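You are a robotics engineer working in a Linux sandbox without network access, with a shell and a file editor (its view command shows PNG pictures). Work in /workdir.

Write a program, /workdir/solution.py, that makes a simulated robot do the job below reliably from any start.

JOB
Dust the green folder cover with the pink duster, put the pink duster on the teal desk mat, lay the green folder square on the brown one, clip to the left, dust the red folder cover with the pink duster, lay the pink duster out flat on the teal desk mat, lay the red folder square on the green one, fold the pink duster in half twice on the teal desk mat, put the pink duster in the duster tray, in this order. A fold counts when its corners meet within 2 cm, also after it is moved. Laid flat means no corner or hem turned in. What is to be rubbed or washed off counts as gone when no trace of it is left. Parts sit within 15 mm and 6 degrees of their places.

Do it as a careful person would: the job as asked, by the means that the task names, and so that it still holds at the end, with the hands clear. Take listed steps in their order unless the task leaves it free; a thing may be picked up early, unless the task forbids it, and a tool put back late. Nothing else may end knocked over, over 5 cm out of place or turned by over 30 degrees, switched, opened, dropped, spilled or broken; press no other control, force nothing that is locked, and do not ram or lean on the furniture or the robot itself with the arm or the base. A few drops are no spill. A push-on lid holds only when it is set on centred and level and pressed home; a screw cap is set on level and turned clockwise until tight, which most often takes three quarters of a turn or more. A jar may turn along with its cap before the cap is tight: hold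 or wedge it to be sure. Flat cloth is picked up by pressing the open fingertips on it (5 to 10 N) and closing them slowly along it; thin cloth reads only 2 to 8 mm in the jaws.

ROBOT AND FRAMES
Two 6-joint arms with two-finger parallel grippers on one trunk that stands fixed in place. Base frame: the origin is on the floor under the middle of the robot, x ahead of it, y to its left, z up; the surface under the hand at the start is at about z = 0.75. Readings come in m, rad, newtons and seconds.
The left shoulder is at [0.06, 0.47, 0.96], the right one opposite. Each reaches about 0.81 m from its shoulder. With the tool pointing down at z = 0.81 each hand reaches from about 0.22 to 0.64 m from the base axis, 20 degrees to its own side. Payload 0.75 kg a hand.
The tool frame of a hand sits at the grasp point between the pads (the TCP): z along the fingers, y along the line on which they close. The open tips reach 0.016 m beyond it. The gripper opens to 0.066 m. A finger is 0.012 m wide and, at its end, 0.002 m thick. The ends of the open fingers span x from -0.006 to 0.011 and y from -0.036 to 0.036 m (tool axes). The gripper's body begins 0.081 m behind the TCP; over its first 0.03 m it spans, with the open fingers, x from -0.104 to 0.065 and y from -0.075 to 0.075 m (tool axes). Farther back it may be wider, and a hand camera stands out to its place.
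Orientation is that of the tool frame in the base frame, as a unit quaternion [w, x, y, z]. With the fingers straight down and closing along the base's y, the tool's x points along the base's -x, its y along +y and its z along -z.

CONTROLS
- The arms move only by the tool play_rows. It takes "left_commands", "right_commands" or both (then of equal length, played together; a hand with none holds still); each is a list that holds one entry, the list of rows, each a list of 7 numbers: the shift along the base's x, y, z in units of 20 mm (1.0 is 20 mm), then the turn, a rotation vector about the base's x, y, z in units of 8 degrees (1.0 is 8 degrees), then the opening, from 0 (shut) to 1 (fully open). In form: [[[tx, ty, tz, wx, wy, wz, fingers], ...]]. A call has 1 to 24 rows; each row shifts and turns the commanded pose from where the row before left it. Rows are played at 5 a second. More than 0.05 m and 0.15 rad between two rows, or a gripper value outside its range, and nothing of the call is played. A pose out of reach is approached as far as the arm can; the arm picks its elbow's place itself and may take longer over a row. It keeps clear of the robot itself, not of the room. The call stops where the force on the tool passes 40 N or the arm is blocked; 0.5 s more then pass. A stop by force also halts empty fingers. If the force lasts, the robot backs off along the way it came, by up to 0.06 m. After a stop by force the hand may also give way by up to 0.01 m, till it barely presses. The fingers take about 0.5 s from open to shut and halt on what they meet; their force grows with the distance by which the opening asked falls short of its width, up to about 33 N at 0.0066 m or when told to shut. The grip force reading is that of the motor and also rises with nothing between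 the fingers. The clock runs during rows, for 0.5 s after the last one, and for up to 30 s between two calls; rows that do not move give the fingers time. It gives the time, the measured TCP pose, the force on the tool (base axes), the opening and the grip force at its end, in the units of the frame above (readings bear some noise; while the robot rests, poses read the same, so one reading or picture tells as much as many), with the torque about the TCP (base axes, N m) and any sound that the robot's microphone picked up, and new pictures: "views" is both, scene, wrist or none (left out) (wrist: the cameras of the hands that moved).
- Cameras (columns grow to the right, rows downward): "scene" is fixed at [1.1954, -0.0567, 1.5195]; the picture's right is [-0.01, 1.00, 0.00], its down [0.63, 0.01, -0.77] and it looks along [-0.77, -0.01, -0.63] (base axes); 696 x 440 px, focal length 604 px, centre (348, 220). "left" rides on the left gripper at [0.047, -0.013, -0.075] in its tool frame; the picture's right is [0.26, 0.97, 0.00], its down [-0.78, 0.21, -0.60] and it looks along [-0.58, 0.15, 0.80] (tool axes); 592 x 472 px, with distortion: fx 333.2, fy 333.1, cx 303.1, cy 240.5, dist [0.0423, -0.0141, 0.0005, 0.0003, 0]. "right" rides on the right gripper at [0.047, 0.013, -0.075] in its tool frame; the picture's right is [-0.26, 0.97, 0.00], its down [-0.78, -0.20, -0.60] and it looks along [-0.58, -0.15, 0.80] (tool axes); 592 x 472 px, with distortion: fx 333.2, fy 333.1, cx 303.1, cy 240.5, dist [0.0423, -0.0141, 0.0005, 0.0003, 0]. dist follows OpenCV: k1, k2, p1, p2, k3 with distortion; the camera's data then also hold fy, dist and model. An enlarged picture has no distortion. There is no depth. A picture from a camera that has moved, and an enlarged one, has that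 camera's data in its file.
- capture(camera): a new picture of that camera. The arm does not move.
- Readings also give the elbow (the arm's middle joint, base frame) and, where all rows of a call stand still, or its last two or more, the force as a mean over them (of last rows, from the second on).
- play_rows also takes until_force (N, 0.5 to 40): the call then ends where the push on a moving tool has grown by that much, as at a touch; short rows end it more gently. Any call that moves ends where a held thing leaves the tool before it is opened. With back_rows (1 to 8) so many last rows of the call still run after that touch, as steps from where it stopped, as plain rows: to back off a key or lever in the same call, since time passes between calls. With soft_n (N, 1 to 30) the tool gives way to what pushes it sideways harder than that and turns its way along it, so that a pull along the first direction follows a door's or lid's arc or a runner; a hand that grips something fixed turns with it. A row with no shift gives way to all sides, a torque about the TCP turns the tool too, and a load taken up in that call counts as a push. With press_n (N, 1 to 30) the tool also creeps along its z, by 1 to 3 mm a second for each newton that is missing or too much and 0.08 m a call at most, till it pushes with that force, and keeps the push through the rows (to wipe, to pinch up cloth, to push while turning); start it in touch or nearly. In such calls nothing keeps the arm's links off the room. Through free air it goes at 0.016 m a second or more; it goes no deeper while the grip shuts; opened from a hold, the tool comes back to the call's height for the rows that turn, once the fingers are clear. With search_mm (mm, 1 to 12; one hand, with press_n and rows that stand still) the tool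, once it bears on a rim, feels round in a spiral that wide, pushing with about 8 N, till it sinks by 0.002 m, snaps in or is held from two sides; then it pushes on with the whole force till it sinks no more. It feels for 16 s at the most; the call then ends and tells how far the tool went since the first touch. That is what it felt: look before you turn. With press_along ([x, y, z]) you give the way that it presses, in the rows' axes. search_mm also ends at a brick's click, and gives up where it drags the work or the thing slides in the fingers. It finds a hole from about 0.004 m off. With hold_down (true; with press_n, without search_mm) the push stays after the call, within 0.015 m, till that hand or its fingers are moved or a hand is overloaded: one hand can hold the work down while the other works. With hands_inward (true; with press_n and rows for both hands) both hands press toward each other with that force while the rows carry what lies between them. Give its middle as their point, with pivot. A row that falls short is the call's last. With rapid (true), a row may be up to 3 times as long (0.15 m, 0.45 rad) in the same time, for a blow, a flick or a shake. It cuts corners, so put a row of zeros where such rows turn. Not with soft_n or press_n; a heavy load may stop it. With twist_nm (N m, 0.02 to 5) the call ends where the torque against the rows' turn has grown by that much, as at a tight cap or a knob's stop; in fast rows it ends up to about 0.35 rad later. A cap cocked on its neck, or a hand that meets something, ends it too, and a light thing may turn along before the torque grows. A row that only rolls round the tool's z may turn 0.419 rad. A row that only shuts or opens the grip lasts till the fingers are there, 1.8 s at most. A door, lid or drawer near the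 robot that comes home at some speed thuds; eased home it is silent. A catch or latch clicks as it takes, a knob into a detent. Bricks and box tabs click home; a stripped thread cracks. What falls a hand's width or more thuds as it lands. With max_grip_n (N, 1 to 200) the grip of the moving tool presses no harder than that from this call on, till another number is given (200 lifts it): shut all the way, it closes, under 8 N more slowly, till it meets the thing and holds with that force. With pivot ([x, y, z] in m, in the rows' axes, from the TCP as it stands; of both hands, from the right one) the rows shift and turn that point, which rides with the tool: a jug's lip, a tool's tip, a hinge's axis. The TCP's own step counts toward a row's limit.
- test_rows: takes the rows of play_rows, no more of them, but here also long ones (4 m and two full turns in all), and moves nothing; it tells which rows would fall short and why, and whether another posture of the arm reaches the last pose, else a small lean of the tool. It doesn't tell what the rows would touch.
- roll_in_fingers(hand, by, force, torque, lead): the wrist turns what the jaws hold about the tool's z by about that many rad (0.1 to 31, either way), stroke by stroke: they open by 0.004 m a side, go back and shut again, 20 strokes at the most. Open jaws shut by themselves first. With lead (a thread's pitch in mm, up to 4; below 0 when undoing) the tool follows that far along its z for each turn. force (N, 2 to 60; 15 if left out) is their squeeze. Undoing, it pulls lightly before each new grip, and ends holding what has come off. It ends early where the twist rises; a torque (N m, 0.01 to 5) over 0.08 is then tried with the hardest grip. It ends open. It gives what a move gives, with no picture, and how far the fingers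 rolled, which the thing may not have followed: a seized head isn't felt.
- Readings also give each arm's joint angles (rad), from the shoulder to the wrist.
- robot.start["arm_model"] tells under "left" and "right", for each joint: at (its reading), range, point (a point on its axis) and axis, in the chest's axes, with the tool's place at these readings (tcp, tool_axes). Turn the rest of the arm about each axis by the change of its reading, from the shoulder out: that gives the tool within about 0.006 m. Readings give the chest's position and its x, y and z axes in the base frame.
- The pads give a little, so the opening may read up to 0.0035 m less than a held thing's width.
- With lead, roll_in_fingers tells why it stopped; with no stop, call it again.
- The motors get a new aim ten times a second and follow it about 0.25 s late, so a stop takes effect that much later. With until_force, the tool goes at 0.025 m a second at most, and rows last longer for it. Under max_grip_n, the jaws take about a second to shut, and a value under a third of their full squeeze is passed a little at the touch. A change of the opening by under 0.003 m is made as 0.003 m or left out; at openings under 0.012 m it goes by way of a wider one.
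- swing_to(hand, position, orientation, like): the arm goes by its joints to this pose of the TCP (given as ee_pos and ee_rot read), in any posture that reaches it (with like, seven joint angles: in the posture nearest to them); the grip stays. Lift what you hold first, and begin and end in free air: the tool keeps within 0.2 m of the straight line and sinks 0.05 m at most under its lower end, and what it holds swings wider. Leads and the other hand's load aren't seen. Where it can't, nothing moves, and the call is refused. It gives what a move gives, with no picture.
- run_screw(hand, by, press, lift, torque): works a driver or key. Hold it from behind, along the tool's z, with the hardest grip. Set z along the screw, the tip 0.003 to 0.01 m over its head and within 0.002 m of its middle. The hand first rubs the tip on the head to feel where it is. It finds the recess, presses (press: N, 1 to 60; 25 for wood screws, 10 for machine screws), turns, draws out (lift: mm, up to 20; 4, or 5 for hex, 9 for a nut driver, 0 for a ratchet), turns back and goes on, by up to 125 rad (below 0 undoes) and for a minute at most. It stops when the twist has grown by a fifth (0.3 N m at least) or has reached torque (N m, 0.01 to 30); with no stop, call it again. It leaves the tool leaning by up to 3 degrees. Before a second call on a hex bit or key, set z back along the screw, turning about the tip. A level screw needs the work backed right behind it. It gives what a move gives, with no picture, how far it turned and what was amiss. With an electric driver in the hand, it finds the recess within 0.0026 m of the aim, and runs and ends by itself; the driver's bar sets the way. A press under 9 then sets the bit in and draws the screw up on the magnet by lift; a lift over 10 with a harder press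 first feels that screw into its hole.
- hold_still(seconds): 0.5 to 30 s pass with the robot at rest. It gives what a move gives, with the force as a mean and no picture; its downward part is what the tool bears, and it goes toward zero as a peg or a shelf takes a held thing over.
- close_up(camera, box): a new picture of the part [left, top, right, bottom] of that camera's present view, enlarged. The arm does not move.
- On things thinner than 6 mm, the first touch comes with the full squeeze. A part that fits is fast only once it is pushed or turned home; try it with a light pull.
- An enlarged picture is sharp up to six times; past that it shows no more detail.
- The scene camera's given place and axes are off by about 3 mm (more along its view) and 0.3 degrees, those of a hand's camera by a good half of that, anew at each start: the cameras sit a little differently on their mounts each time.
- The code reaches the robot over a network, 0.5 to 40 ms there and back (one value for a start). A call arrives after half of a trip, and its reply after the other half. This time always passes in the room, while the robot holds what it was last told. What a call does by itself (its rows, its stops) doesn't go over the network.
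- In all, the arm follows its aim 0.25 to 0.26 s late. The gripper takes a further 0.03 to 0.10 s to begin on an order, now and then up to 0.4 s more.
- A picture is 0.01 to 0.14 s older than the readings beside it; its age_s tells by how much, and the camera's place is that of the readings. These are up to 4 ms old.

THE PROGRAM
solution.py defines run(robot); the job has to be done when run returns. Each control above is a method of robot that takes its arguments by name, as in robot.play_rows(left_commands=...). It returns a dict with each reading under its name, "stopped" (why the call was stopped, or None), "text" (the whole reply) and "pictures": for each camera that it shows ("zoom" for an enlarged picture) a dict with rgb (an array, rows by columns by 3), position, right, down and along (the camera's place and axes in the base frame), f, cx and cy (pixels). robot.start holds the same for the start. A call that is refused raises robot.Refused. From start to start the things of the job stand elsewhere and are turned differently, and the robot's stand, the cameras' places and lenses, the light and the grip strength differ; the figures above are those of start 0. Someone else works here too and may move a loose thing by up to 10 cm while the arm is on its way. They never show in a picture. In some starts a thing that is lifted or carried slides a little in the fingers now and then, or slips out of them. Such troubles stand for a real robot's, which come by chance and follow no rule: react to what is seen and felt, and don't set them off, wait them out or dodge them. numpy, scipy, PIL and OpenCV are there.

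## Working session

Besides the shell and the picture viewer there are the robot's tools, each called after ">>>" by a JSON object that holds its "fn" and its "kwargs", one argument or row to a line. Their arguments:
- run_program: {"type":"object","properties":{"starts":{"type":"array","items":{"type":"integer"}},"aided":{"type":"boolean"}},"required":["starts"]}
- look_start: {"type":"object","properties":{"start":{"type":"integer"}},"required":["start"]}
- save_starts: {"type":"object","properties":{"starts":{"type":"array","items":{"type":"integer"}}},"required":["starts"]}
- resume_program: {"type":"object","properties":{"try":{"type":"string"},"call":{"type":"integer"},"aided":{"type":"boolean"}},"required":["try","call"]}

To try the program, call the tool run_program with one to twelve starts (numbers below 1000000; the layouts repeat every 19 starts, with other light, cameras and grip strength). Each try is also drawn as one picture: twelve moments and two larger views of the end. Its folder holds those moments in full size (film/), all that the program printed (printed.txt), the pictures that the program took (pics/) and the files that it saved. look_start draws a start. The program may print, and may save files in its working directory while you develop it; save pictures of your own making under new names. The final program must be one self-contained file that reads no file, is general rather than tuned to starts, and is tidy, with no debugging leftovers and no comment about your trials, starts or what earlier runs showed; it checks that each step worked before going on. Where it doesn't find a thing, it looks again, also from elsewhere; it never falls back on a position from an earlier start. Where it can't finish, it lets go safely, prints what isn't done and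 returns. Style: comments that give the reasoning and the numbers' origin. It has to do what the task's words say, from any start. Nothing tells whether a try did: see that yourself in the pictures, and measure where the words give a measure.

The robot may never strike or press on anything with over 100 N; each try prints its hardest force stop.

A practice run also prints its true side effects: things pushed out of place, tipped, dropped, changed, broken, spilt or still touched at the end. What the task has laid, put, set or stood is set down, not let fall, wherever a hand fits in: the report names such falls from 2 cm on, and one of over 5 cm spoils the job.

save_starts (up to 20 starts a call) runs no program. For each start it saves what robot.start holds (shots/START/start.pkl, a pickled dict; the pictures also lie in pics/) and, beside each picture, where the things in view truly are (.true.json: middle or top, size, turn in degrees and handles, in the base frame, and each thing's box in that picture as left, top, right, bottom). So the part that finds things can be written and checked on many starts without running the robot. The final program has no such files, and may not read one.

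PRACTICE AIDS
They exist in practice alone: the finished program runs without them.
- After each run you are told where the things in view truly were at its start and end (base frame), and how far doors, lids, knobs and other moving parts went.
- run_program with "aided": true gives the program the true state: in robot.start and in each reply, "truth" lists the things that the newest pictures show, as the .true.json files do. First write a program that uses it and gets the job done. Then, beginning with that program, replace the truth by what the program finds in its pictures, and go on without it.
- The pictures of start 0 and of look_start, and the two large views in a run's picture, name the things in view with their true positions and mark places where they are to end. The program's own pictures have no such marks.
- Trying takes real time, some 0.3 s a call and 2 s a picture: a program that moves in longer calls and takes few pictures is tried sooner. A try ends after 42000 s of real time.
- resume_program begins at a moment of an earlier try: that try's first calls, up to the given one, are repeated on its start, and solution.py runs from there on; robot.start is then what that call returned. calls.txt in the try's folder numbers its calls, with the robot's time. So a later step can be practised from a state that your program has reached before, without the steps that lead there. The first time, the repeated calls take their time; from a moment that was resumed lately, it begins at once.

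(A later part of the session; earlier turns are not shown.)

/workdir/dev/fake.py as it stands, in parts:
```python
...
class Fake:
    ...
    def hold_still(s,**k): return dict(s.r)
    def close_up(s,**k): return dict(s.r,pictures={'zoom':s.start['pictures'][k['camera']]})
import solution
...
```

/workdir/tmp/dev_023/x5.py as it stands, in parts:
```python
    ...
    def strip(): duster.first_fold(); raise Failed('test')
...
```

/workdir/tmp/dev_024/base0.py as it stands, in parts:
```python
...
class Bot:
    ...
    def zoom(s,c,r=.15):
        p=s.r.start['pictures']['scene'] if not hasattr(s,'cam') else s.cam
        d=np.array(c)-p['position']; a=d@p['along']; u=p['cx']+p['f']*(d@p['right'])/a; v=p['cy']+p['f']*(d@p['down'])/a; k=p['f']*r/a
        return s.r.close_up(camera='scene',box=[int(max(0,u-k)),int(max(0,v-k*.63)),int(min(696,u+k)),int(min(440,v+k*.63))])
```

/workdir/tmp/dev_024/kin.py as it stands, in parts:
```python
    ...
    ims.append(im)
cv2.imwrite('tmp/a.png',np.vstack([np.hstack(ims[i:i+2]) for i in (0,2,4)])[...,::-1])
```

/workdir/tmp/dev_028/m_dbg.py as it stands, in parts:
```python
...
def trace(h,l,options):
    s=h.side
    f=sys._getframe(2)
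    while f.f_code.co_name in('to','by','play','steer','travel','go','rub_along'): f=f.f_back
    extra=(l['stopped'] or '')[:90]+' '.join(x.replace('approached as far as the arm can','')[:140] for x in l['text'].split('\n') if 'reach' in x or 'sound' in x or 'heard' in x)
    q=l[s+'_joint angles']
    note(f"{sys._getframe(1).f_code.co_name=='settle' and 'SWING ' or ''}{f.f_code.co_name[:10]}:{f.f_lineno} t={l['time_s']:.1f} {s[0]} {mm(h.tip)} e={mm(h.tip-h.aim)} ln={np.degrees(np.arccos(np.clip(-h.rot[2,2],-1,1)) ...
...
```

```bash
cd /workdir; ls runs/026_start8019 | head -20; head -30 runs/026_start8019/printed.txt | cut -c1-200; grep -n "def note\b" -A6 dev/m_dbg.py; grep -n "def note(" -A6 dev/m_dbg.py
```

```text
calls.txt
film
film.png
pics
printed.txt
solution.py
trace.txt
v001_wrist_left.pkl
v001_wrist_left.png
v002_wrist_right.pkl
v002_wrist_right.png
v003_cover_scene.pkl
v003_cover_scene.png
v004_wrist_left.pkl
v004_wrist_left.png
v005_wrist_right.pkl
v005_wrist_right.png
v006_cover_scene.pkl
v006_cover_scene.png
v007_cover_scene.pkl
The duster is working loose, and is taken anew.
Done.
8:def note(*a):
9-    with open('trace.txt','a') as f: print(*[str(x).replace(', ',' ') for x in a],file=f)
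10-def mm(v): return np.round(np.asarray(v)*1000).astype(int).tolist()
11-def aided(): return 'truth' in G['job'].desk.robot.start
12-def trace(h,l,options):
13-    s=h.side
14-    f=sys._getframe(2)
8:def note(*a):
9-    with open('trace.txt','a') as f: print(*[str(x).replace(', ',' ') for x in a],file=f)
10-def mm(v): return np.round(np.asarray(v)*1000).astype(int).tolist()
11-def aided(): return 'truth' in G['job'].desk.robot.start
12-def trace(h,l,options):
13-    s=h.side
14-    f=sys._getframe(2)
```

```bash
cd /workdir; cat > tmp/pushes.py <<'E'
import sys,glob,re
for d in sorted(glob.glob(f'runs/{sys.argv[1]}_start*')):
    print('==',d,int(d.split('start')[1])%19); line=''
    for l in open(d+'/trace.txt'):
        w=l.split()
        if l.startswith('###') and 'dust the' in l: line+='\n '+w[3]+' '
        elif l.startswith('# push'): line+=f'{float(w[3]):.0f}'+(f'({w[4]})' if w[2]=='0' else '')+' '
        elif l.startswith('# moved?') and w[2] in('green','red'):
            v=[int(x) for x in re.findall(r'-?\d+',l[l.index('['):l.index(']')])]
            if abs(v[0])+abs(v[1])>12: line+=f'<MV {v[0]},{v[1]}> '
        elif 'wiped' in l: line+='| '
        elif l.startswith('# dust'): line+='{'+l[l.index('low'):].strip()[:70]+'} '
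    print(line.strip('\n'))
E
python tmp/pushes.py 026 | cut -c1-330
```

```text
== runs/026_start8019 1
 green 1(4.4) 3(2.3) 5(4.8) 2 5 4 2 5 9 7 8 2 4 3(3.6) 5 2 6 5 3 6 6 6 8 2 12 {low [] changed []} 
 red 2(4.9) 6 2 5 4 2 5 5 6 8 2 7 1(3.1) 3(1.2) 6 2 5 6 0 5 6 4 8 8 4 5 {low [] changed []} 
== runs/026_start8020 2
 green 5(4.1) 8 4 3(3.8) 6 4 6 6 3 6 7 2 7 1(3.0) 3(1.2) 5 4 5 4 <MV 13,0> 8(0.6) 6 1 6 2 9 8 1 2 9 {low [] changed []} 
 red 2(0.2) 5 2 2(-0.2) 6 4 6 4 4 5 8 2 4 1(-0.3) 2(-2.3) <MV 13,0> 2(-1.7) 8 3 6 6 7 4 6 6 8 3 9 {low [] changed []} 
== runs/026_start8021 3
 green 6(7.8) 7 4 3 7 6 5 5 5 9 1 4 4 2(7.6) 6 5 7 5 5 7 6 5 9 2 <MV 12,1> 1(8.0) 4(5.8) 5 {low [] changed []} 
 red 2(5.9) 5 2 5 5 5 4 6 5 8 3 <MV 13,1> 2(6.3) 3 2(6.8) 6 2 6 6 5 4 6 5 8 3 <MV 12,1> 1(4.0) 2(2.2) 8 {low [] changed []} 
== runs/026_start8022 4
 green 3(1.9) 5 4 7 8 5 8 4 4 6 2 5 3(0.5) 6 6 5 6 6 6 4 4 7 2 7 {low [] changed []} 
 red 0(1.7) 2(-0.5) 5 6 4 4 7 6 9 7 6 2 5 2(0.6) 6 4 6 8 7 7 5 6 5 1 3 10 {low [] changed []} 
== runs/026_start8024 6
 green 6(2.6) 7 3(-1.9) 6 5 6 7 8 4 7 3 5 3(-1.2) 7 5 6 5 4(-1.8) 6 6 6 4 9 4 6 {low [] changed []} 
 red 2(3.1) 8 6 6 6 4(3.3) 7 4 8 8 8 0 3 6 1(1.9) 6(0.0) 5 3 8 5 7 6 6 4 8 2 7 {low [] changed []} 
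== runs/026_start8025 7
 green 2(-0.5) 4 3 2 6 3 6 1 4 4 8 2 8 2(-3.5) 5 4 6 4 4 4 8 8 8 2 4 {low [] changed []} 
 red 2(2.0) 6 1 2 4 3 3 3 6 4 6 0 4 8 2(-3.2) 5 2 5 4 6 5 8 4 8 2 6 {low [] changed []} 
== runs/026_start8026 8
 green 3(3.2) 6 4 5 4 5 6 3 5 7 1 4 4 2(0.3) 7 4 4 6 6 7 4 4 8 2 4 {low [(5 0 38)] changed []} 6(-0.9) {low [(5 0 42)] changed [(0 0 23) (1 0 12) (2 0 14)]} 5(-1.8) 7 {low [(5 0 37)] changed []} 
 red 3(0.1) 9 4 7 4 6 2 10 5 6 0 3 8 1(-1.5) 2(-3.4) 6 6 5 8 6 6 7 7 7 3 2 {low [] changed []} 
== runs/026_start8027 9
 green 3(2.1) 6 7 6 5 <MV 13,1> 8(-0.4) 7 7 4 8 10 3 5 4(0.0) 6 5 5 10 7 8 3 8 9 3 5 {low [] changed []} 
 red 2(-1.4) 6 5 6 6(-4.2) 4 7 7 4 6 7 2 8 2(-3.6) 6 4 <MV 12,1> 1(-3.1) 3(-4.9) 5 5 7 6 7 8 8 1 2 7 {low [] changed []} 
== runs/026_start8028 10
 green 2(3.6) 6 5 6 5 5 6 <MV 13,0> 8(1.8) 6 10 9 4 6 5(2.6) 6 5 7 6 6 8 <MV 14,0> 9(1.2) 4 11 10 5 7 {low [] changed []} 
 red 2(1.8) 6 10 2(2.2) 6 6 6 7 2 4 7 1 4 8 0(0.3) 4(-2.0) 5 5 2(-0.9) 7 7 8 7 8 6 8 2 4 {low [] changed []} 
== runs/026_start8030 12
 green 4(4.8) 8 3 6 8 5(2.4) 6 6 8 7 5 1 4 2 2(1.2) 7 7 3(1.9) 5 4 5 5 10 8 6 1 4 11 {low [] changed []} 
 red 4(0.0) 6(4.7) 8 8 3 5 6 8 5 6 -0 5 <MV -12,6> 3(6.1) 10 1(5.7) 1(4.5) 1(3.4) <MV -21,3> 1(6.8) 1(6.2) 6(5.4) 5 <MV 87,-28> 4(4.9) 4 3 5 7(4.5) 5 3 3 6 6 -1 1 2 4 {low [] changed []} 
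== runs/026_start8032 14
 green 5(5.4) 6 5 6 5 7 6 5 7 6 8(4.1) 3 5 3(2.8) 7 4 6 7 7 5 5 9 6 8(2.6) 3 6 {low [] changed []} 
 red 1(-1.1) 2(-3.1) 6 4 2(-2.9) 6 5 7 5 5 6 7 1 3 8 2(-3.2) 7 3 2(-3.7) 6 4 7 7 6 6 8 1 5 9 {low [] changed []} 
== runs/026_start8035 17
 green 3(3.0) 6 3 3(2.2) 5 8 6 4 5 4 5 1 1 7 6 1(1.2) 2(-0.7) 7 4 4(0.4) 6 3 4 7 3 6 8 2 3 10 {low [] changed []} 
 red 0(1.1) 4(-1.4) <MV -4,28> 1(5.5) 1(3.5) 2(1.7) 2 <MV 7,-25> 4(1.3) 3 <MV 15,2> 3(0.6) 5 7 7 6 4 8 6 0 2 -1 -1 1 7(0.6) 5 7 7 4 5 5 -0 2 4 6 7 0 0 1 {low [] changed []} 
```

```bash
cd /workdir; cat > tmp/zs.py <<'E'
import sys,glob,cv2,numpy as np
d,a,b=sys.argv[1],int(sys.argv[2]),int(sys.argv[3]); cols=int(sys.argv[4]) if len(sys.argv)>4 else 6; W=int(sys.argv[5]) if len(sys.argv)>5 else 330
C=[l.split() for l in open(f'runs/{d}/calls.txt') if 'close_up' in l]; out=[]
Z=sorted(glob.glob(f'runs/{d}/pics/*zoom.png'),key=lambda f:int(f.split('/')[-1].split('_')[0])); T={f:f'c{c[0]} t{c[1]}' for f,c in zip(Z,C)}
print(len(Z),len(C))
for f in sorted(glob.glob(f'runs/{d}/pics/*.png')):
    n=int(f.split('/')[-1][:3])
    if a<=n<=b and ('zoom' in f or len(sys.argv)>6):
        im=cv2.imread(f); H=int(W*.72); k=min(W/im.shape[1],H/im.shape[0]); im=cv2.resize(im,None,fx=k,fy=k,interpolation=cv2.INTER_AREA); c=np.zeros((H,W,3),'u1'); c[:im.shape[0],:im.shape[1]]=im[:H,:W]
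        cv2.putText(c,f'{n} {T.get(f,"")}',(3,16),0,.55,(0,255,255),2); out.append(c)
out+=[out[0]*0]*(-len(out)%cols); cv2.imwrite('tmp/a.png',np.vstack([np.hstack(out[i:i+cols]) for i in range(0,len(out),cols)]))
E
python tmp/zs.py 028_start10026 73 83 2 640; cp tmp/a.png tmp/a1.png; python tmp/zs.py 028_start10029 276 286 2 640; cp tmp/a.png tmp/a2.png; python tmp/zs.py 028_start10030 300 311 3 600; cp tmp/a.png tmp/a3.png
```

```text
57 57
122 122
149 149
```

View /workdir/tmp/a1.png

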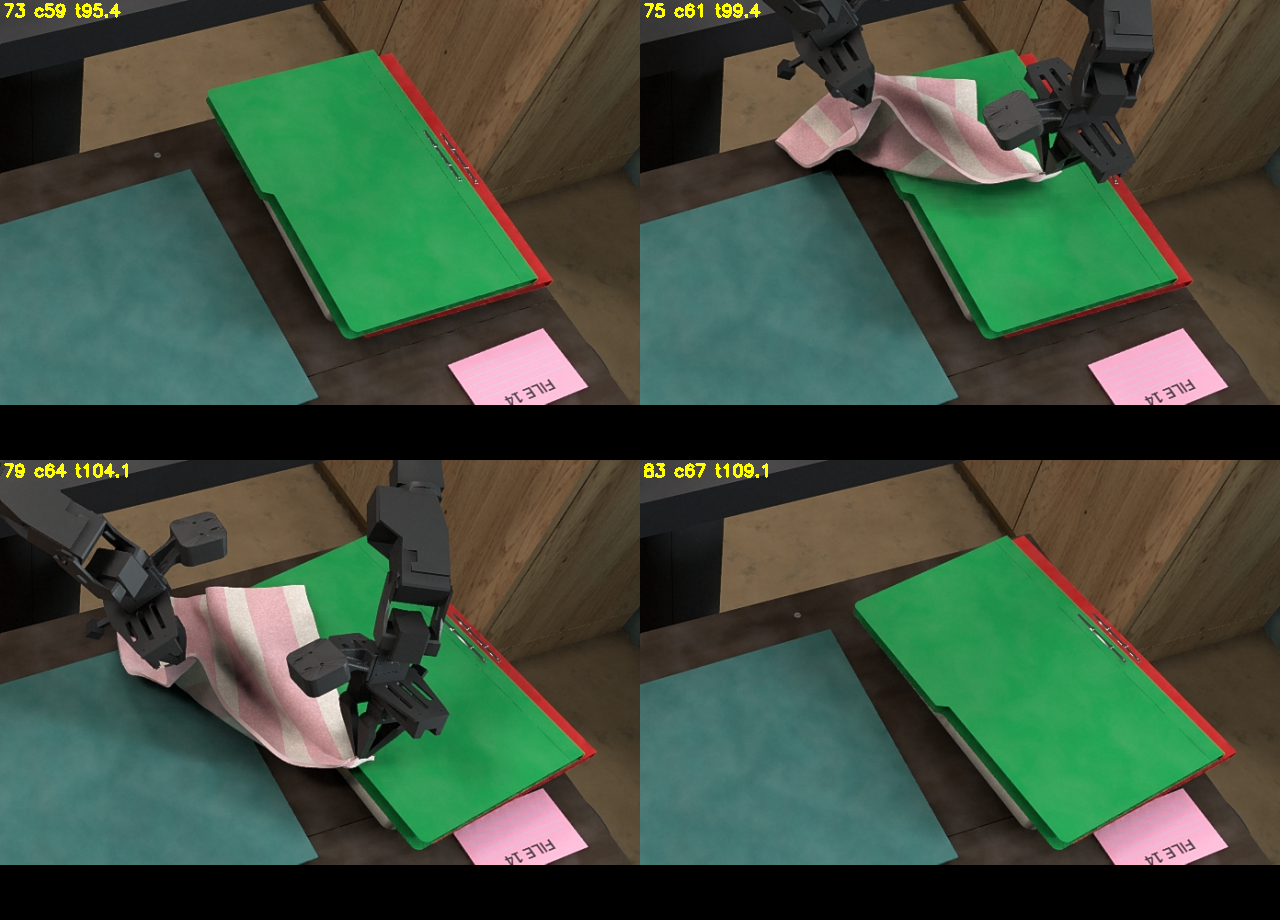

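View /workdir/tmp/a2.png

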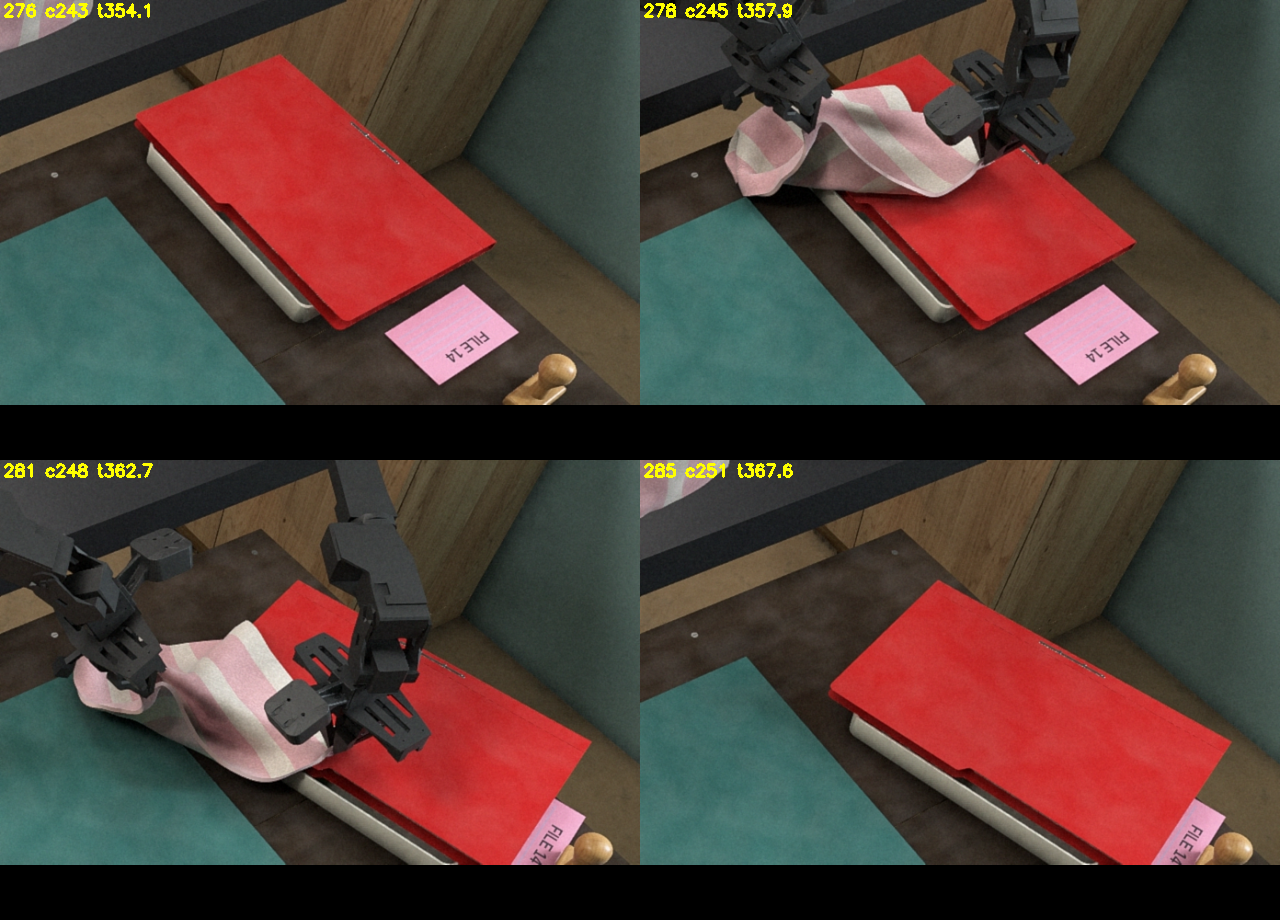

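View /workdir/tmp/a3.png

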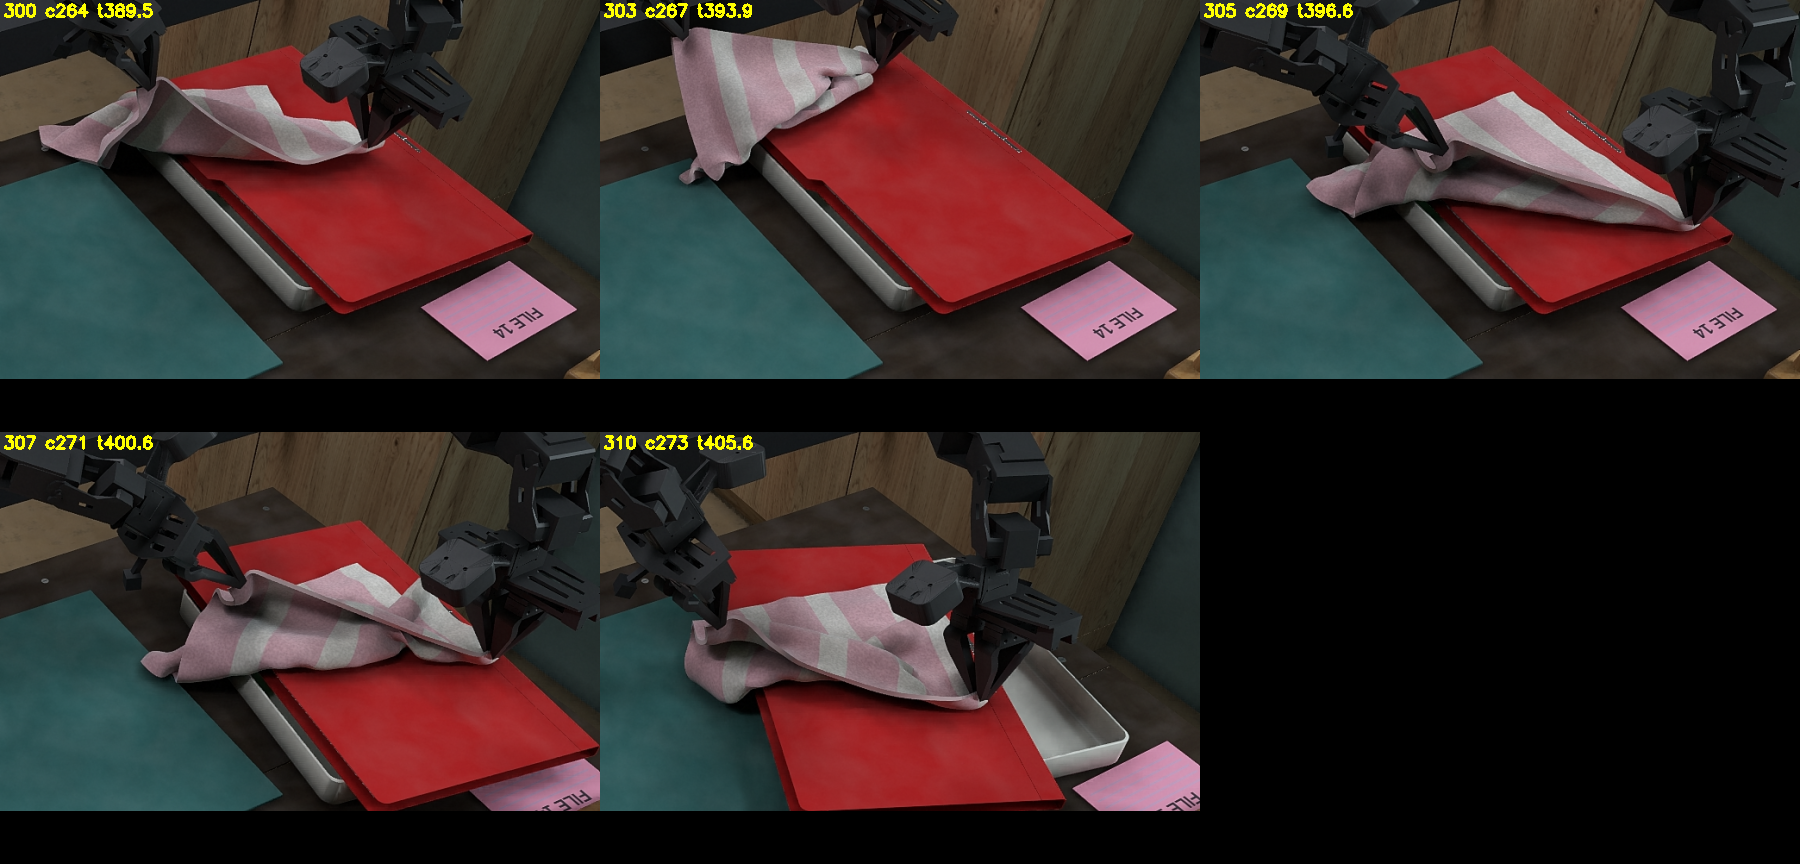

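```bash
cd /workdir; sed -n 560,880p dev/m_job.py
```

```text
            view = hand.view()
            offset, clarity = find_hem(view, likeness(view, "pale"), end, across, 0.030 if attempt else 0.020, 0.006)
            note("# hem", round(offset * 1000, 1), round(clarity, 2)) #D
            log("look2", wrist=[hand]) #D
            bite = Bite(hand, end + across * offset * (clarity > 0.35), -across, yaw, depth, 0.006, lean)
            pinch([bite], 7, 1.8)
            # Two layers read 3.8 to 6.5 mm in the jaws, and the top one alone 3.4 mm at most. With the hems
            # curled under they read 9 mm, which will do at the last, as the corners are checked afterwards.
            if 0.0035 < hand.width < (0.0075 if attempt < 2 else JAW):
                hand.holding = True
                return bite
            put_back([bite])
        raise Failed("the folded duster's end did not come up whole")

    def second_fold(self, corners):
        """Take the strip's left end, both layers, and lay it on the right end; corners are those of the lower layer.
        Returns the place of the four corners and the direction from them to the new fold."""
        hand, across = self.right, level(corners[0] - corners[1])
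        ahead = np.cross(across, Z)
        # The scene camera sees the right end some millimetres off, but tells well how far it moves from here on.
        before = self.desk.strip_corner(corners[1] - across * TOP_SHIFT / 2, -ahead, -across)
        note_corners("strip", [before, before], (1, 2)) #D
        if before is None:
            raise Failed("the folded duster is not where it was laid")
        # With this depth and lean, the outer fingertip is 10 mm below the inner one and gets under both layers.
        depth, lean, end = 0.036, 16, corners[0] + ahead * MIDWAY
        bite = Bite(hand, end, -across, azimuth(ahead), depth, 0.006, lean)
        # The strip is dragged left, which straightens it and brings the fold within easy reach of the left hand.
        drag = max(min(-0.175, self.desk.mat.middle[1] + 0.022) - corners[1][1], 0.03)
        # The hand swings over with the cloth, until it leans 22 degrees the other way.
        halfway, rot = (turn(ahead, np.radians(lean + beyond)) @ bite.rot for beyond in (10, 22))
        # The hand's readings are off by up to 6 degrees more or less in the two postures. With cloth in the jaws
        # its camera sees too little, so it takes its bearings for laying down beforehand.
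        over = at_height(corners[1] + across * (drag + 0.027), 0.895)
        play(hand.path().to(over + 0.08 * across + 0.05 * Z, halfway, JAW).to(over, rot, step=0.025), views="wrist")
        self.calibrate(hand, True)
        log("rehearse", wrist=[hand]) #D
        laying = hand.bearings
        bite = self.take_end(end, across, depth, lean)
        play(hand.path().to(bite.tip + across * (drag - 0.043) + 0.13 * Z, halfway, step=0.025))
        hand.go_by(laying)
        moved = across * (drag - 0.006)
        after = self.desk.strip_corner(before + moved, -ahead, -across)
        if after is not None:
            # Dragged lengthwise the strip keeps near its line; an edge far off that is the hand's, in front of it.
            off = at_height(after - before - moved, 0)
            moved = moved + off - ahead * (off @ ahead) * (abs(off @ ahead) > 0.018)
        corner = at_height(corners[1] + moved, MAT_TOP + 0.012)
        note_corners("dragged", [corner, corners[1] + across * drag], (2, 2)) #D
        # Let go, the hems fall outward, to 10 mm less than the depth that the bite has truly had. They are laid
        # 2 mm farther, as the tray's wall later squares a top that overhangs better than one that falls short.
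        off = bite.landed - bite.tip
        to_tip = ahead * (MIDWAY + off @ ahead + 0.002) + across * (depth - off @ across - 0.012) + 0.012 * Z
        return self.lay_over(corner, across, to_tip, rot), across

    def lay_over(self, corner, across, to_tip, rot):
        """Lay the end in the right hand on the strip's other end, with the fingertips that far from its near corner.
        Returns where that corner was seen to be."""
        hand, ahead = self.right, np.cross(across, Z)
        # From a little nearer to the robot, the hand's camera sees the corner beside the cloth that hangs from it.
        back, upright = ahead * min(0.02 + 0.06 * rot[:, 2] @ ahead, 0.035), across * 0.11 + 0.11 * Z
        travel([(hand, corner + to_tip, rot)], [upright, across * 0.02 + 0.07 * Z - back], views="wrist")
        view = hand.view()
        image = likeness(view, "pale")
        for outward, inset, reach in ((-across, ahead * 0.035, 0.034), (-ahead, across * 0.014, 0.025), (-across, ahead * 0.025, 0.010)):
            offset, clarity = find_hem(view, image, corner + inset, outward, reach, 0.011)
            corner = corner + outward * offset * (clarity > 0.6)
            note("# hem2", round(offset * 1000, 1), round(clarity, 2)) #D
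        log("over2", wrist=[hand]) #D
        note_corners("target", [corner, corner], (2, 1), False) #D
        # That look has skewed the fold, which would later pull the top askew; so the fold is rolled anew.
        end = corner + to_tip
        travel([(hand, end, rot)], [upright, across * 0.04 + 0.075 * Z, across * 0.022 + 0.036 * Z])
        steer((hand, end + 0.012 * Z, rot))
        steer((hand, end, rot), step=0.008)
        log("placed", [Goal(hand, end)]) #D
        let_go([hand], -across + 0.4 * Z, 0.048)
        return corner

    def top_corner(self, corner, across):
        """The outermost corner of the packet's upper two layers. They end in a white stripe, and the lower two in a pink one."""
        hand, ahead = self.right, np.cross(across, Z)
        for back in (0.02, 0.05):
            play(hand.path().to(at_height(corner - back * ahead + 0.02 * across, 0.85 + back), pointing(azimuth(ahead)), JAW), views="wrist")
            self.calibrate(hand, True)
            view = hand.view()
            pale = likeness(view, "pale")
            # A hem that hangs over is tinged by the layers under it, but then it is also the packet's outline.
            for image in (pale - likeness(view, "pink"), pale):
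                seen = find_corner(view, image, at_height(corner, MAT_TOP + 0.018), -ahead, -across, 0.0)
                if seen is not None:
                    inspect(self, hand, corner, across, seen) #D
                    return seen
        raise Failed("the duster's corners do not meet")

    def nudge(self, corner, across, shift):
        """Draw the packet's top along by that much, with both open fingertips resting on it."""
        hand, ahead = self.right, np.cross(across, Z)
        rot = pointing(azimuth(ahead) + 90)
        start = at_height(corner + ahead * 0.07 + across * 0.035 - shift / 2, MAT_TOP + 0.024)
        play(hand.path().to(start + 0.05 * Z, rot, JAW, step=0.035))
        steer((hand, start + 0.012 * Z, rot))
        steer((hand, start - 0.010 * Z, rot), step=0.008)
        end = hand.tip + shift
        for _ in range(2):
            steer((hand, at_height(end, hand.tip[2]), rot), step=0.004)
        log("nudging", [Goal(hand, end)]) #D
        # Rising, the hand lags toward the robot and would take the top along.
        play(hand.path().by(0.04 * Z + 0.008 * ahead, step=0.01).by(0.05 * Z))

    def even_up(self, corner, across):
        """Check that the corners meet, and draw the top over if they do not. As that is less exact than
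        laying it, and the check is good to 4 mm, a packet that may be within the 20 mm is left alone."""
        ahead = np.cross(across, Z)
        for attempt in range(3):
            off = at_height(self.top_corner(corner, across) - corner + 0.0015 * ahead, 0)
            # Lying true, the corners span 3 by 8 mm, as the inner layers stand out.
            gap = np.hypot(abs(off @ ahead) + 0.003, abs(off @ across) + 0.008)
            note("# gap seen", round(gap * 1000)) #D
            if gap < (0.022, 0.022, 0.028)[attempt]:
                return
            if attempt < 2:
                self.nudge(corner, across, -off)
        raise Failed("the duster's corners do not meet")

    def fold_twice(self, stack):
        if not self.lies_flat():
            self.lay_flat()
        self.packet = self.second_fold(self.first_fold(stack))
        self.even_up(*self.packet)
        park(self.right)
        log("fold2") #D

    # -- putting it away

    def bite_at_fold(self, fold, across):
        """The left hand's bite on the packet's fold, and its lean. Where it has to reach far, it leans along the
        packet rather than forward, which over the tray would straighten its wrist so that it cannot be steered."""
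        ahead = np.cross(across, Z)
        for lean in range(16, 27, 2):
            bite = Bite(self.left, fold, -across, azimuth(ahead), 0.042, 0.008, lean)
            if bite.rot[:, 2] @ ahead < 0.2:
                break
        return bite, lean

    def take_packet(self):
        """Take the packet by its fold; returns the bite and its lean."""
        corner, across = self.packet
        hand, ahead = self.left, np.cross(across, Z)
        fold = at_height(corner + ahead * MIDWAY + across * DUSTER_WIDTH / 2, MAT_TOP + 0.014)
        for _ in range(4):
            bite, _ = self.bite_at_fold(fold, across)
            # A hand that leans forward for reach keeps the fold in view by staying back as much.
            hover([bite], ahead * (0.015 + 0.10 * bite.rot[:, 2] @ ahead))
            self.calibrate(hand, True)
            view = hand.view()
            offset, clarity = find_hem(view, likeness(view, "pale"), fold, across, 0.03, 0.0)
            note("# spine", round(offset * 1000), round(clarity, 2)) #D
            log("spine", wrist=[hand]) #D
            if clarity < 0.35:
                raise Failed("the folded duster is not where it was laid")
            fold = fold + offset * across
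            bite, lean = self.bite_at_fold(fold, across)
            pinch([bite], 6, 1.4)
            # All four layers read 8.5 mm or more.
            if hand.width > 0.006:
                hand.holding = True
                return bite, lean
            put_back([bite])
        raise Failed("the folded duster could not be picked up")

    def is_in(self, tray, views):
        """Whether the tray's middle shows the duster, of which two thirds are pink, in any of the views."""
        middle = Plan(tray.moved(0, 0, z=-0.009), -0.07, 0.07, -0.05, 0.05, 0.004).points
        pink = [np.nan_to_num(view.sample(likeness(view, "pink"), middle)).mean() for view in views]
        note("# pink", np.round(pink, 2)) #D
        return max(pink) > 0.15

    def square_up(self, tray, station):
        """Carrying shifts the packet's layers. So it is shoved by its fold against the tray's right wall, as one
        squares a stack of paper: the layer that sticks out meets the wall first, and the others slide on."""
        hand, rot = self.left, pointing(np.degrees(tray.yaw) - 90)
        # The open fingers go down between the fold and the left wall, to 10 mm above the floor.
        for left in (0.083, 0.093):
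            start = tray.at(station, left, -0.020)
            play(hand.path().to(start + 0.08 * Z, rot, JAW, step=0.03))
            steer((hand, start + 0.04 * Z, rot))
            steer((hand, start, rot))
            log("behind", at=tray, cloth=True) #D
            # The joints' friction reads as up to 5 N; with more, a finger stands on the cloth or the wall.
            if hand.force[2] < 8:
                # The packet is 148 mm long, and the finger's side 6 mm from its middle. It goes 17 mm beyond
                # where the hems meet the wall; any farther, and the top layer would climb it.
                for gap in (0.010, -0.008, -0.017):
                    steer((hand, tray.at(station, 0.004 - TRAY_SIZE[1] / 2 + 0.154 + gap, -0.020), rot), step=0.008)
                play(hand.path().by(0.03 * tray.left, step=0.01))
                return

    def into_tray(self, near):
        """Draw the packet over the tray's wall. It stays nearly flat all the way; hung up, its layers would fan out."""
        hand, (_, across) = self.left, self.packet
        tray = self.desk.find("pale", TRAY_TOP, near)
        if self.reached_tray and self.is_in(tray, [self.desk.look_at(tray)]):
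            return
        bite, lean = self.take_packet()
        thick = hand.width > 0.010
        tray = self.desk.follow("pale", tray)
        # The packet goes as straight as the tray's length allows, with its fold 45 mm above the wall.
        station = np.clip(tray.local(bite.tip)[0], -0.04, 0.04)
        rot = turn(Z, tray.yaw - np.radians(azimuth(across) - 90)) @ bite.rot
        path = hand.path().to(at_height(hand.tip + 0.02 * across, TRAY_TOP + 0.055), step=0.02)
        play(path.to(tray.at(station, -0.12, 0.045), rot, step=0.025))
        log("wall", at=tray, cloth=True) #D
        # Drawn along the tray's floor with the hand low and leaning by 32 degrees, the layers pull straight again.
        # That shifts the top layer by 0.3 mm a degree; a bite that reads over 10 mm has already shifted it that way.
        rot = turn(tray.ahead, np.radians(lean - (max(lean, 20) if thick else 32))) @ rot
        play(hand.path().to(tray.at(station, -0.05, 0.035), step=0.015).to(tray.at(station, -0.008, 0.010), rot, step=0.012))
        log("in1", at=tray, cloth=True) #D
        # Once its hems have dropped off the wall, it comes back to 1 cm from it.
        for left in (0.010, 0.042, 0.018):
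            steer((hand, tray.at(station, left, -0.008), rot), step=0.010)
        self.reached_tray = True
        log("in", at=tray, cloth=True) #D
        let_go([hand], tray.left + 0.6 * Z, 0.030)
        log("let", at=tray, cloth=True, wrist=[hand]) #D
        from_above = hand.view()
        # The fingers push a little nearer to the robot than they held it, which is toward its corners.
        self.square_up(tray, station - 0.012)
        park(hand)
        log("end", at=tray, cloth=True) #D
        if not self.is_in(tray, [from_above, self.desk.look_at(tray)]):
            raise Failed("the duster is not in the tray")


# ----------------------------------------------------------------------------- the folders

SLOPE, CARRY_SLOPE, SKEW = np.radians(35), np.radians(20), np.radians(8)
FOLDER_BITE = 0.045     # a folder's weight prises a weak grip open unless it is some 35 mm deep in the jaws
OVERHANG = 0.062        # a folder is set down this far to the right, which leaves the lower finger 2 cm of room


def tab_grip(folder, share, station=-0.015):
    """Tip, orientation and snug opening of the right hand on a folder's tab. At share 0 the folder lies flat
    and the hand slopes, so that its body clears the desk. Toward share 1 the folder is raised about its
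    spine and the hand flattens until the jaws lie along it. The hand is skewed a little for reach."""
    raised, slope = share * CARRY_SLOPE, SLOPE + share * (CARRY_SLOPE - SLOPE)
    spine = folder.at(station, FOLDER_SIZE[1] / 2, -FOLDER_THICKNESS)
    edge = spine + turn(folder.ahead, -raised) @ (Z * FOLDER_THICKNESS / 2 - folder.left * (FOLDER_SIZE[1] + TAB))
    wedge, sloped = FOLDER_BITE * np.tan(slope - raised), turn(folder.ahead, -slope)
    tip = edge + sloped @ (FOLDER_BITE * (folder.left + np.tan(SKEW) * folder.ahead) + Z * wedge / 2)
    return tip, sloped @ folder.axes @ turn(Z, -SKEW) @ pointing(0, 90, 90), FOLDER_THICKNESS + wedge


def upper_side(rot):
    """The direction from the lower finger to the upper one."""
    return rot[:, 1] * np.sign(rot[2, 1])


def to_right(folder, distance):
    return Pose(*folder.at(0, -distance), folder.yaw)


def push(hand, point, direction, distance, rot, opening, covered=0.0, feel=0.07):
    """Push a folder by that point of its top edge with the fingertips. They first feel, that far in, how high its top
    is, or that of what covers it, so that they keep to the upper half of its edge and off what lies beneath."""
    top = point + direction * feel + covered * Z
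    # With its wrist within 0.2 m of its shoulder the hand would meet its own arm, so there it leans away.
    outward = at_height(point - direction * 0.030 - SHOULDER[hand.side], 0)
    rot = turn(np.cross(Z, unit(outward)), max(0.2 - np.linalg.norm(outward), 0) / (HAND + TIP)) @ rot
    play(hand.path().to(top + 0.11 * Z, rot, opening).to(top + 0.035 * Z, rot, step=0.025))
    steer((hand, top + 0.016 * Z, rot))
    steer((hand, top + 0.006 * Z, rot), step=0.008)
    feel_down(hand, 0.004, 3, 8)
    point = point + Z * (np.clip(hand.tip[2] - top[2], -0.007, 0.007) - 0.006)
    start = point - direction * 0.030
    play(hand.path().to(top + 0.04 * Z, step=0.025).to(at_height(start, top[2] + 0.034), step=0.025))
    steer((hand, start + 0.014 * Z, rot))
    steer((hand, start + 0.003 * Z + 0.008 * direction, rot), step=0.008)
    # The finger's side is 7 mm from its middle.
    steer((hand, point - direction * 0.011, rot), step=0.010)
    if distance > 0.012:
        # Most of the way in one go: creeping along, a folder catches on the hinge seam of the one beneath.
        steer((hand, point + direction * (distance - 0.011), rot), step=0.025)
    steer((hand, point + direction * (distance - 0.007), rot), step=0.010)
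    play(hand.path().by(-direction * 0.03 + 0.01 * Z, step=0.015).by(0.11 * Z))


class Folders:
    """Takes the folders off the tray and lays them on the stack."""

    def __init__(self, desk):
        self.desk, self.left, self.right = desk, desk.left, desk.right
        self.stack_top = self.beneath = self.tray = self.taken_from = None
        self.sloping = None                         # the right hand's bearings at a folder's tab
        self.slid = {"green": 0.0, "red": 0.0}      # how far each has been pushed out over what it lies on
        self.tray_drawn = self.dropped = False
        self.missed = {"green": 0, "red": 0}        # how often the jaws have not got it whole

    def push_spine(self, colour, folder, distance, hold_tray):
        """Push the folder to the right; returns where it then lies. The tray is light and goes along with
        the red folder, which lies right on it, unless the right hand's lower fingertip stands against its wall."""
        _, rot, _ = tab_grip(folder, 0)
        pusher = pointing(np.degrees(folder.yaw) - 90)
        paths = [self.left.path().to(folder.at(-0.05, 0.15, 0.20), pusher, JAW)]
        wall = folder.at(-0.04, self.slid[colour] - FOLDER_SIZE[1] / 2 - TAB, -FOLDER_THICKNESS - 0.025)
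        block = wall - 0.005 * folder.left + upper_side(rot) * JAW / 2
        if hold_tray:
            self.right.go_by(self.sloping or self.right.upright)
            away = (0.05 + self.slid[colour]) * folder.left
            paths.append(self.right.path().to(block - away - 0.04 * folder.left + 0.10 * Z, rot, JAW).to(block - away + 0.015 * Z, rot, step=0.025))
        play(*paths)
        if self.desk.has_moved(colour, folder):
            raise Failed(f"the {colour} folder was moved")
        if hold_tray:
            steer((self.right, block - 0.025 * folder.left + 0.003 * Z, rot))
            steer((self.right, block, rot), step=0.008)
        # A push slanted toward the robot, through the folder's middle, keeps it from drifting out of reach.
        spine = folder.at(0.014, FOLDER_SIZE[1] / 2)
        push(self.left, spine, level(folder.middle - spine), distance, pusher, JAW)
        log("slid", at=folder) #D
        if hold_tray:
```

```bash
cd /workdir; cat dev/m_move.py | sed -n 1,212p; grep -n "def likeness" -A32 dev/m_see.py; cat dev/build2.sh; cat dev/x4.py
```

```text
# ----------------------------------------------------------------------------- moving

ROW_SHIFT, ROW_TURN = 0.020, np.radians(8)      # units of a row
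MAX_SHIFT, MAX_TURN = 0.045, 0.11               # per row, with room to spare under the robot's limits
ROWS_PER_CALL = 24
EMPTY = 0.0007                                  # shut jaws read up to 0.3 mm when empty, 1.2 mm or more on cloth


class Failed(Exception):
    """A step did not come out as it should."""


class Slipped(Failed):
    pass


class Blocked(Failed):
    pass


def pointing(yaw=0.0, lean=0.0, toward=0.0):
    """Fingers down, closing along y turned by yaw, the tips leaning toward an azimuth (degrees)."""
    azimuth = np.radians(toward)
    axis = vec(np.sin(azimuth), -np.cos(azimuth), 0)
    return turn(axis, np.radians(lean)) @ turn(Z, np.radians(yaw)) @ DOWN


class Path:
    """Poses of the point between the fingertips, one for each row."""

    def __init__(self, hand):
        self.hand, self.side = hand, hand.side
        self.tip, self.rot, self.grip = hand.aim, hand.aim_rot, hand.grip
        self.poses = []

    def to(self, tip=None, rot=None, grip=None, step=MAX_SHIFT, rows=1):
        tip = self.tip if tip is None else np.array(tip, float)
        rot = self.hand.within_reach(tip, self.rot if rot is None else rot)
        grip = self.grip if grip is None else grip
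        shift, rotation = tip - self.tip, turn_between(self.rot, rot)
        rows = int(np.ceil(max(rows, np.linalg.norm(shift) / step, np.linalg.norm(rotation) / MAX_TURN) - 1e-6))
        for share in np.arange(1, rows + 1) / rows:
            place = self.tip + share * shift
            self.poses.append((place, self.hand.within_reach(place, turn(rotation, share) @ self.rot),
                               self.grip + share * (grip - self.grip)))
        self.tip, self.rot, self.grip = tip, rot, grip
        return self

    def by(self, shift, **how):
        return self.to(self.tip + shift, **how)


class Hand:
    """One arm: where it is, and its aim, which the soft joints follow only roughly.
    Both are true poses, that is the readings corrected by the hand's tilt and shift."""

    def __init__(self, robot, side):
        self.robot, self.side = robot, side
        self.tilt, self.shift, self.gain = np.eye(3), np.zeros(3), 1.0
        self.upright = self.bearings        # as last found with the fingers down
        self.calibrated = self.holding = False
        # The hand waits where it hides nothing from the scene camera: in front of the trunk,
        # or out to its side if that camera looks over the robot's shoulder.
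        from_behind = robot.start["pictures"]["scene"]["position"][0] < 0.15
        x, y, z, yaw = (0.26, 0.62, 1.05, 30) if from_behind else (0.16, 0.22, 1.02, -70)
        outward = 1 if side == LEFT else -1
        self.park, self.park_rot, self.park_joints = vec(x, y * outward, z), pointing(yaw * outward), None
        self.read(robot.start)
        self.aim, self.aim_rot, self.grip = self.tip, self.rot, min(self.width, JAW)

    def read(self, reply):
        w, x, y, z = reply[self.side + "_ee_rot"]
        self.rot = self.tilt @ Rotation.from_quat([x, y, z, w]).as_matrix()
        self.tip = reply[self.side + "_ee_pos"] + self.shift + TIP * self.rot[:, 2]
        self.picture = reply.get("pictures", {}).get(self.side)
        self.force = np.array(reply.get(self.side + "_mean force") or reply[self.side + "_force"])
        self.width, self.joints = reply[self.side + "_gripper_width"], np.array(reply[self.side + "_joint angles"])

    @property
    def tcp(self):
        return self.tip - TIP * self.rot[:, 2]

    @property
    def bearings(self):
        return self.tilt, self.shift

    def view(self):
        """What the hand's camera sees now."""
        if self.picture is None:
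            self.picture = self.robot.capture(camera=self.side)["pictures"][self.side]
        return View(self.picture, self.gain, self.side).corrected(self.tilt, self.tcp - self.shift, self.shift)

    def correct(self, rotation, shift):
        """Take note that the hand truly stands turned about its TCP and shifted by this much more."""
        self.tip = self.tip + shift + TIP * (rotation @ self.rot - self.rot)[:, 2]
        self.aim = self.aim + shift + TIP * (rotation @ self.aim_rot - self.aim_rot)[:, 2]
        self.rot, self.aim_rot = rotation @ self.rot, rotation @ self.aim_rot
        self.tilt, self.shift = rotation @ self.tilt, self.shift + shift

    def go_by(self, bearings):
        """Take up corrections that were found earlier."""
        tilt, shift = bearings
        self.correct(turn(turn_between(self.tilt, tilt), 1), shift - self.shift)

    def reaches(self, tip, rot):
        """Whether the pose is within reach, with enough to spare for aiming beyond it."""
        return spare_reach(tip - (TIP + HAND) * rot[:, 2] - SHOULDER[self.side]) > 0.013

    def within_reach(self, tip, rot, axis=None, margin=0.0):
        """The orientation, leant outward (about axis, if given) no more than reaching the tip needs."""
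        to_tip = tip - self.shift - SHOULDER[self.side]
        best = np.cross(rot[:, 2], to_tip)
        axis = unit(best) if axis is None else unit(axis) * np.sign(axis @ best)
        leant = Rotation.from_rotvec(np.outer(np.radians(np.arange(0, 75, 0.5)), axis)).as_matrix() @ rot
        spare = spare_reach(to_tip - TIP * leant[:, :, 2] - HAND * leant[:, :, 2] @ self.tilt)
        good = np.flatnonzero(spare >= margin)
        return leant[good[0] if len(good) else spare.argmax()]

    def path(self):
        return Path(self)

    def rows(self, poses):
        rows, tcp, rot = [], self.aim - TIP * self.aim_rot[:, 2], self.aim_rot
        for tip, next_rot, grip in poses:
            shift, rotation = tip - TIP * next_rot[:, 2] - tcp, turn_between(rot, next_rot)
            shift *= min(1, 0.0499 / max(np.linalg.norm(shift), 1e-9))
            rotation *= min(1, 0.149 / max(np.linalg.norm(rotation), 1e-9))
            rows.append([*(shift / ROW_SHIFT).tolist(), *(rotation @ self.tilt / ROW_TURN).tolist(), float(np.clip(grip / JAW, 0, 1))])
            tcp, rot = tcp + shift, turn(rotation, 1) @ rot
        return rows, tcp + TIP * rot[:, 2], rot

    def settle(self):
        """At the parking place: after a stop the aim is only roughly known, and the wrist may have
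        flipped over. A swing by the joints to the same pose puts both right."""
        if self.park_joints is None:
            self.park_joints = self.joints
        if np.linalg.norm(self.tip - self.park) > 0.011 or np.abs(self.joints - self.park_joints).max() > 0.4:
            x, y, z, w = Rotation.from_matrix(self.tilt.T @ self.park_rot).as_quat().tolist()
            position = self.park - TIP * self.park_rot[:, 2] - self.shift
            reply = self.robot.swing_to(hand=self.side, position=position.tolist(), orientation=[w, x, y, z], like=self.park_joints.tolist())
            self.read(reply)
            self.aim, self.aim_rot = self.park, self.park_rot
            trace(self, reply, {}) #D


def play(*paths, **options):
    """Follow the paths of one or both hands together. Goes on past a row that falls short of reach and
    past a shift of the load in the jaws; raises Slipped at a lost load and Blocked at any other stop."""
    length = max(len(path.poses) for path in paths)
    for path in paths:
        path.poses += [(path.tip, path.rot, path.grip)] * (length - len(path.poses))
    done = 0
    while done < length:
        count = min(ROWS_PER_CALL, length - done)
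        commands = {path.side + "_commands": [path.hand.rows(path.poses[done:done + count])[0]] for path in paths}
        # Pictures are wanted only at the end.
        wanted = {name: value for name, value in options.items() if name != "views" or done + count == length}
        reply = paths[0].hand.robot.play_rows(**commands, **wanted)
        stop = reply["stopped"] or ""
        short = dict(re.findall(r"(left|right) hand out of reach.*?row (\d+)", reply["text"]))
        count = min(count, max(map(int, [*short.values(), *re.findall(r"row (\d+)", stop)[:1]]), default=count)) or 1
        for path in paths:
            hand = path.hand
            hand.read(reply)
            aim = hand.rows(path.poses[done:done + count])[1:]
            hand.aim, hand.aim_rot = (hand.tip, hand.rot) if stop or hand.side in short else aim
            hand.grip = path.poses[done + count - 1][2]
            if stop and "press_n" in options:
                # The press has found its own height; going back to the planned one would add to it.
                path.poses = [(at_height(tip, hand.tip[2]), rot, grip) for tip, rot, grip in path.poses]
            trace(hand, reply, options) #D
        done += count
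        if any(path.hand.holding and path.hand.width < EMPTY for path in paths):
            raise Slipped("what was held slipped out of the fingers")
        if stop and "left the tool" not in stop:
            raise Blocked(stop)


def in_step(*moves, step=MAX_SHIFT, rows=1):
    """Extend several paths, each given as (path, tip, rot), so that they arrive together."""
    for path, tip, rot in moves:
        rot = path.hand.within_reach(tip, path.rot if rot is None else rot)
        rows = max(rows, np.linalg.norm(tip - path.tip) / step, np.linalg.norm(turn_between(path.rot, rot)) / MAX_TURN)
    for path, tip, rot in moves:
        path.to(tip, rot, rows=rows)


def steer(*goals, step=0.012, **options):
    """Move hands to goals, each (hand, tip, rot), aiming beyond them by as much as they now lag."""
    moves = [(hand.path(), tip + np.clip(hand.aim - hand.tip, -0.025, 0.025), hand.aim_rot @ hand.rot.T @ rot)
             for hand, tip, rot in goals]
    in_step(*moves, step=step)
    play(*[path for path, _, _ in moves], **options)


def feel_down(hand, step, steps, force):
    """Go down step by step until the hand bears that force. The arm gives from 0.2 to 1 mm for each newton,
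    and going down, the joints' friction reads as up to 5 N."""
    for _ in range(steps):
        if hand.force[2] > force:
            break
        play(hand.path().by(-step * Z))


def travel(ends, offsets, step=0.025, **options):
    """Move hands together along the same offsets from their ends, each (hand, tip, rot)."""
    paths = [hand.path() for hand, _, _ in ends]
    for offset in offsets:
        in_step(*[(path, tip + offset, rot) for path, (_, tip, rot) in zip(paths, ends)], step=step)
    play(*paths, **options)
74:def likeness(view, colour):
75-    """How much each pixel has the colour, 0 to 1. Ratios of channels stand up to exposure and shade;
76-    the limits lie midway between the ratios of the things that have to be told apart."""
77-    r, g, b = np.moveaxis(cv2.GaussianBlur(view.rgb, (0, 0), 0.8) + 8, -1, 0)
78-    green_red, green_blue = np.log(g / r), np.log(g / b)
79-    if colour == "teal":
80-        return ramp(green_red, 0.13, 0.36) * ramp(green_blue, 0.42, 0.28)
81-    if colour == "green":
82-        return ramp(green_red, 0.20, 0.45) * ramp(green_blue, 0.22, 0.34)
83-    if colour == "red":
84-        return ramp(-green_red, 0.55, 0.75) * ramp(green_blue, 0.45, 0.30) * ramp(r, 45, 70)
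85-    if colour == "brown":
86-        return ramp(-green_red, 0.14, 0.24) * ramp(-green_red, 0.75, 0.60) * ramp(green_blue, 0.22, 0.34) * ramp(r, 70, 95)
87-    pale = ramp(np.minimum(r, b), 72, 108) * ramp(green_red, 0.30, 0.15) * ramp(green_blue, 0.34, 0.22)
88-    return pale * ramp(-green_red, 0.05, 0.11) * ramp(green_blue, 0.10, 0.04) if colour == "pink" else pale
89-
90-
91-def colour_gain(view, mat):
92-    """Factors for red, green and blue that take out a camera's cast, from the rim of the mat."""
93-    rim = mat.middle + (MAT_OUTLINE[0] - 0.008 * MAT_OUTLINE[1]) @ mat.axes.T
94-    rim = rim[view.sample(likeness(view, "teal"), rim) > 0.8]
95-    if len(rim) < 10:
96-        return 1.0
97-    return MAT_COLOUR / [np.median(view.sample(view.rgb[..., channel], rim)) for channel in range(3)]
98-
99-
100-class Plan:
101-    """A level grid in the base frame, to look at a picture from above."""
102-
103-    def __init__(self, pose, x0, x1, y0, y1, cell):
104-        self.cell = cell
105-        ahead, left = np.meshgrid(np.arange(x0, x1, cell), np.arange(y0, y1, cell), indexing="ij")
106-        self.local = np.stack([ahead, left, np.zeros_like(left)], -1)
#!/bin/sh
cd /workdir; cat dev/m_kin.py dev/m_move.py dev/m_see.py dev/m_dbg.py dev/m_job.py dev/$1.py > solution.py; python -m py_compile solution.py
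```

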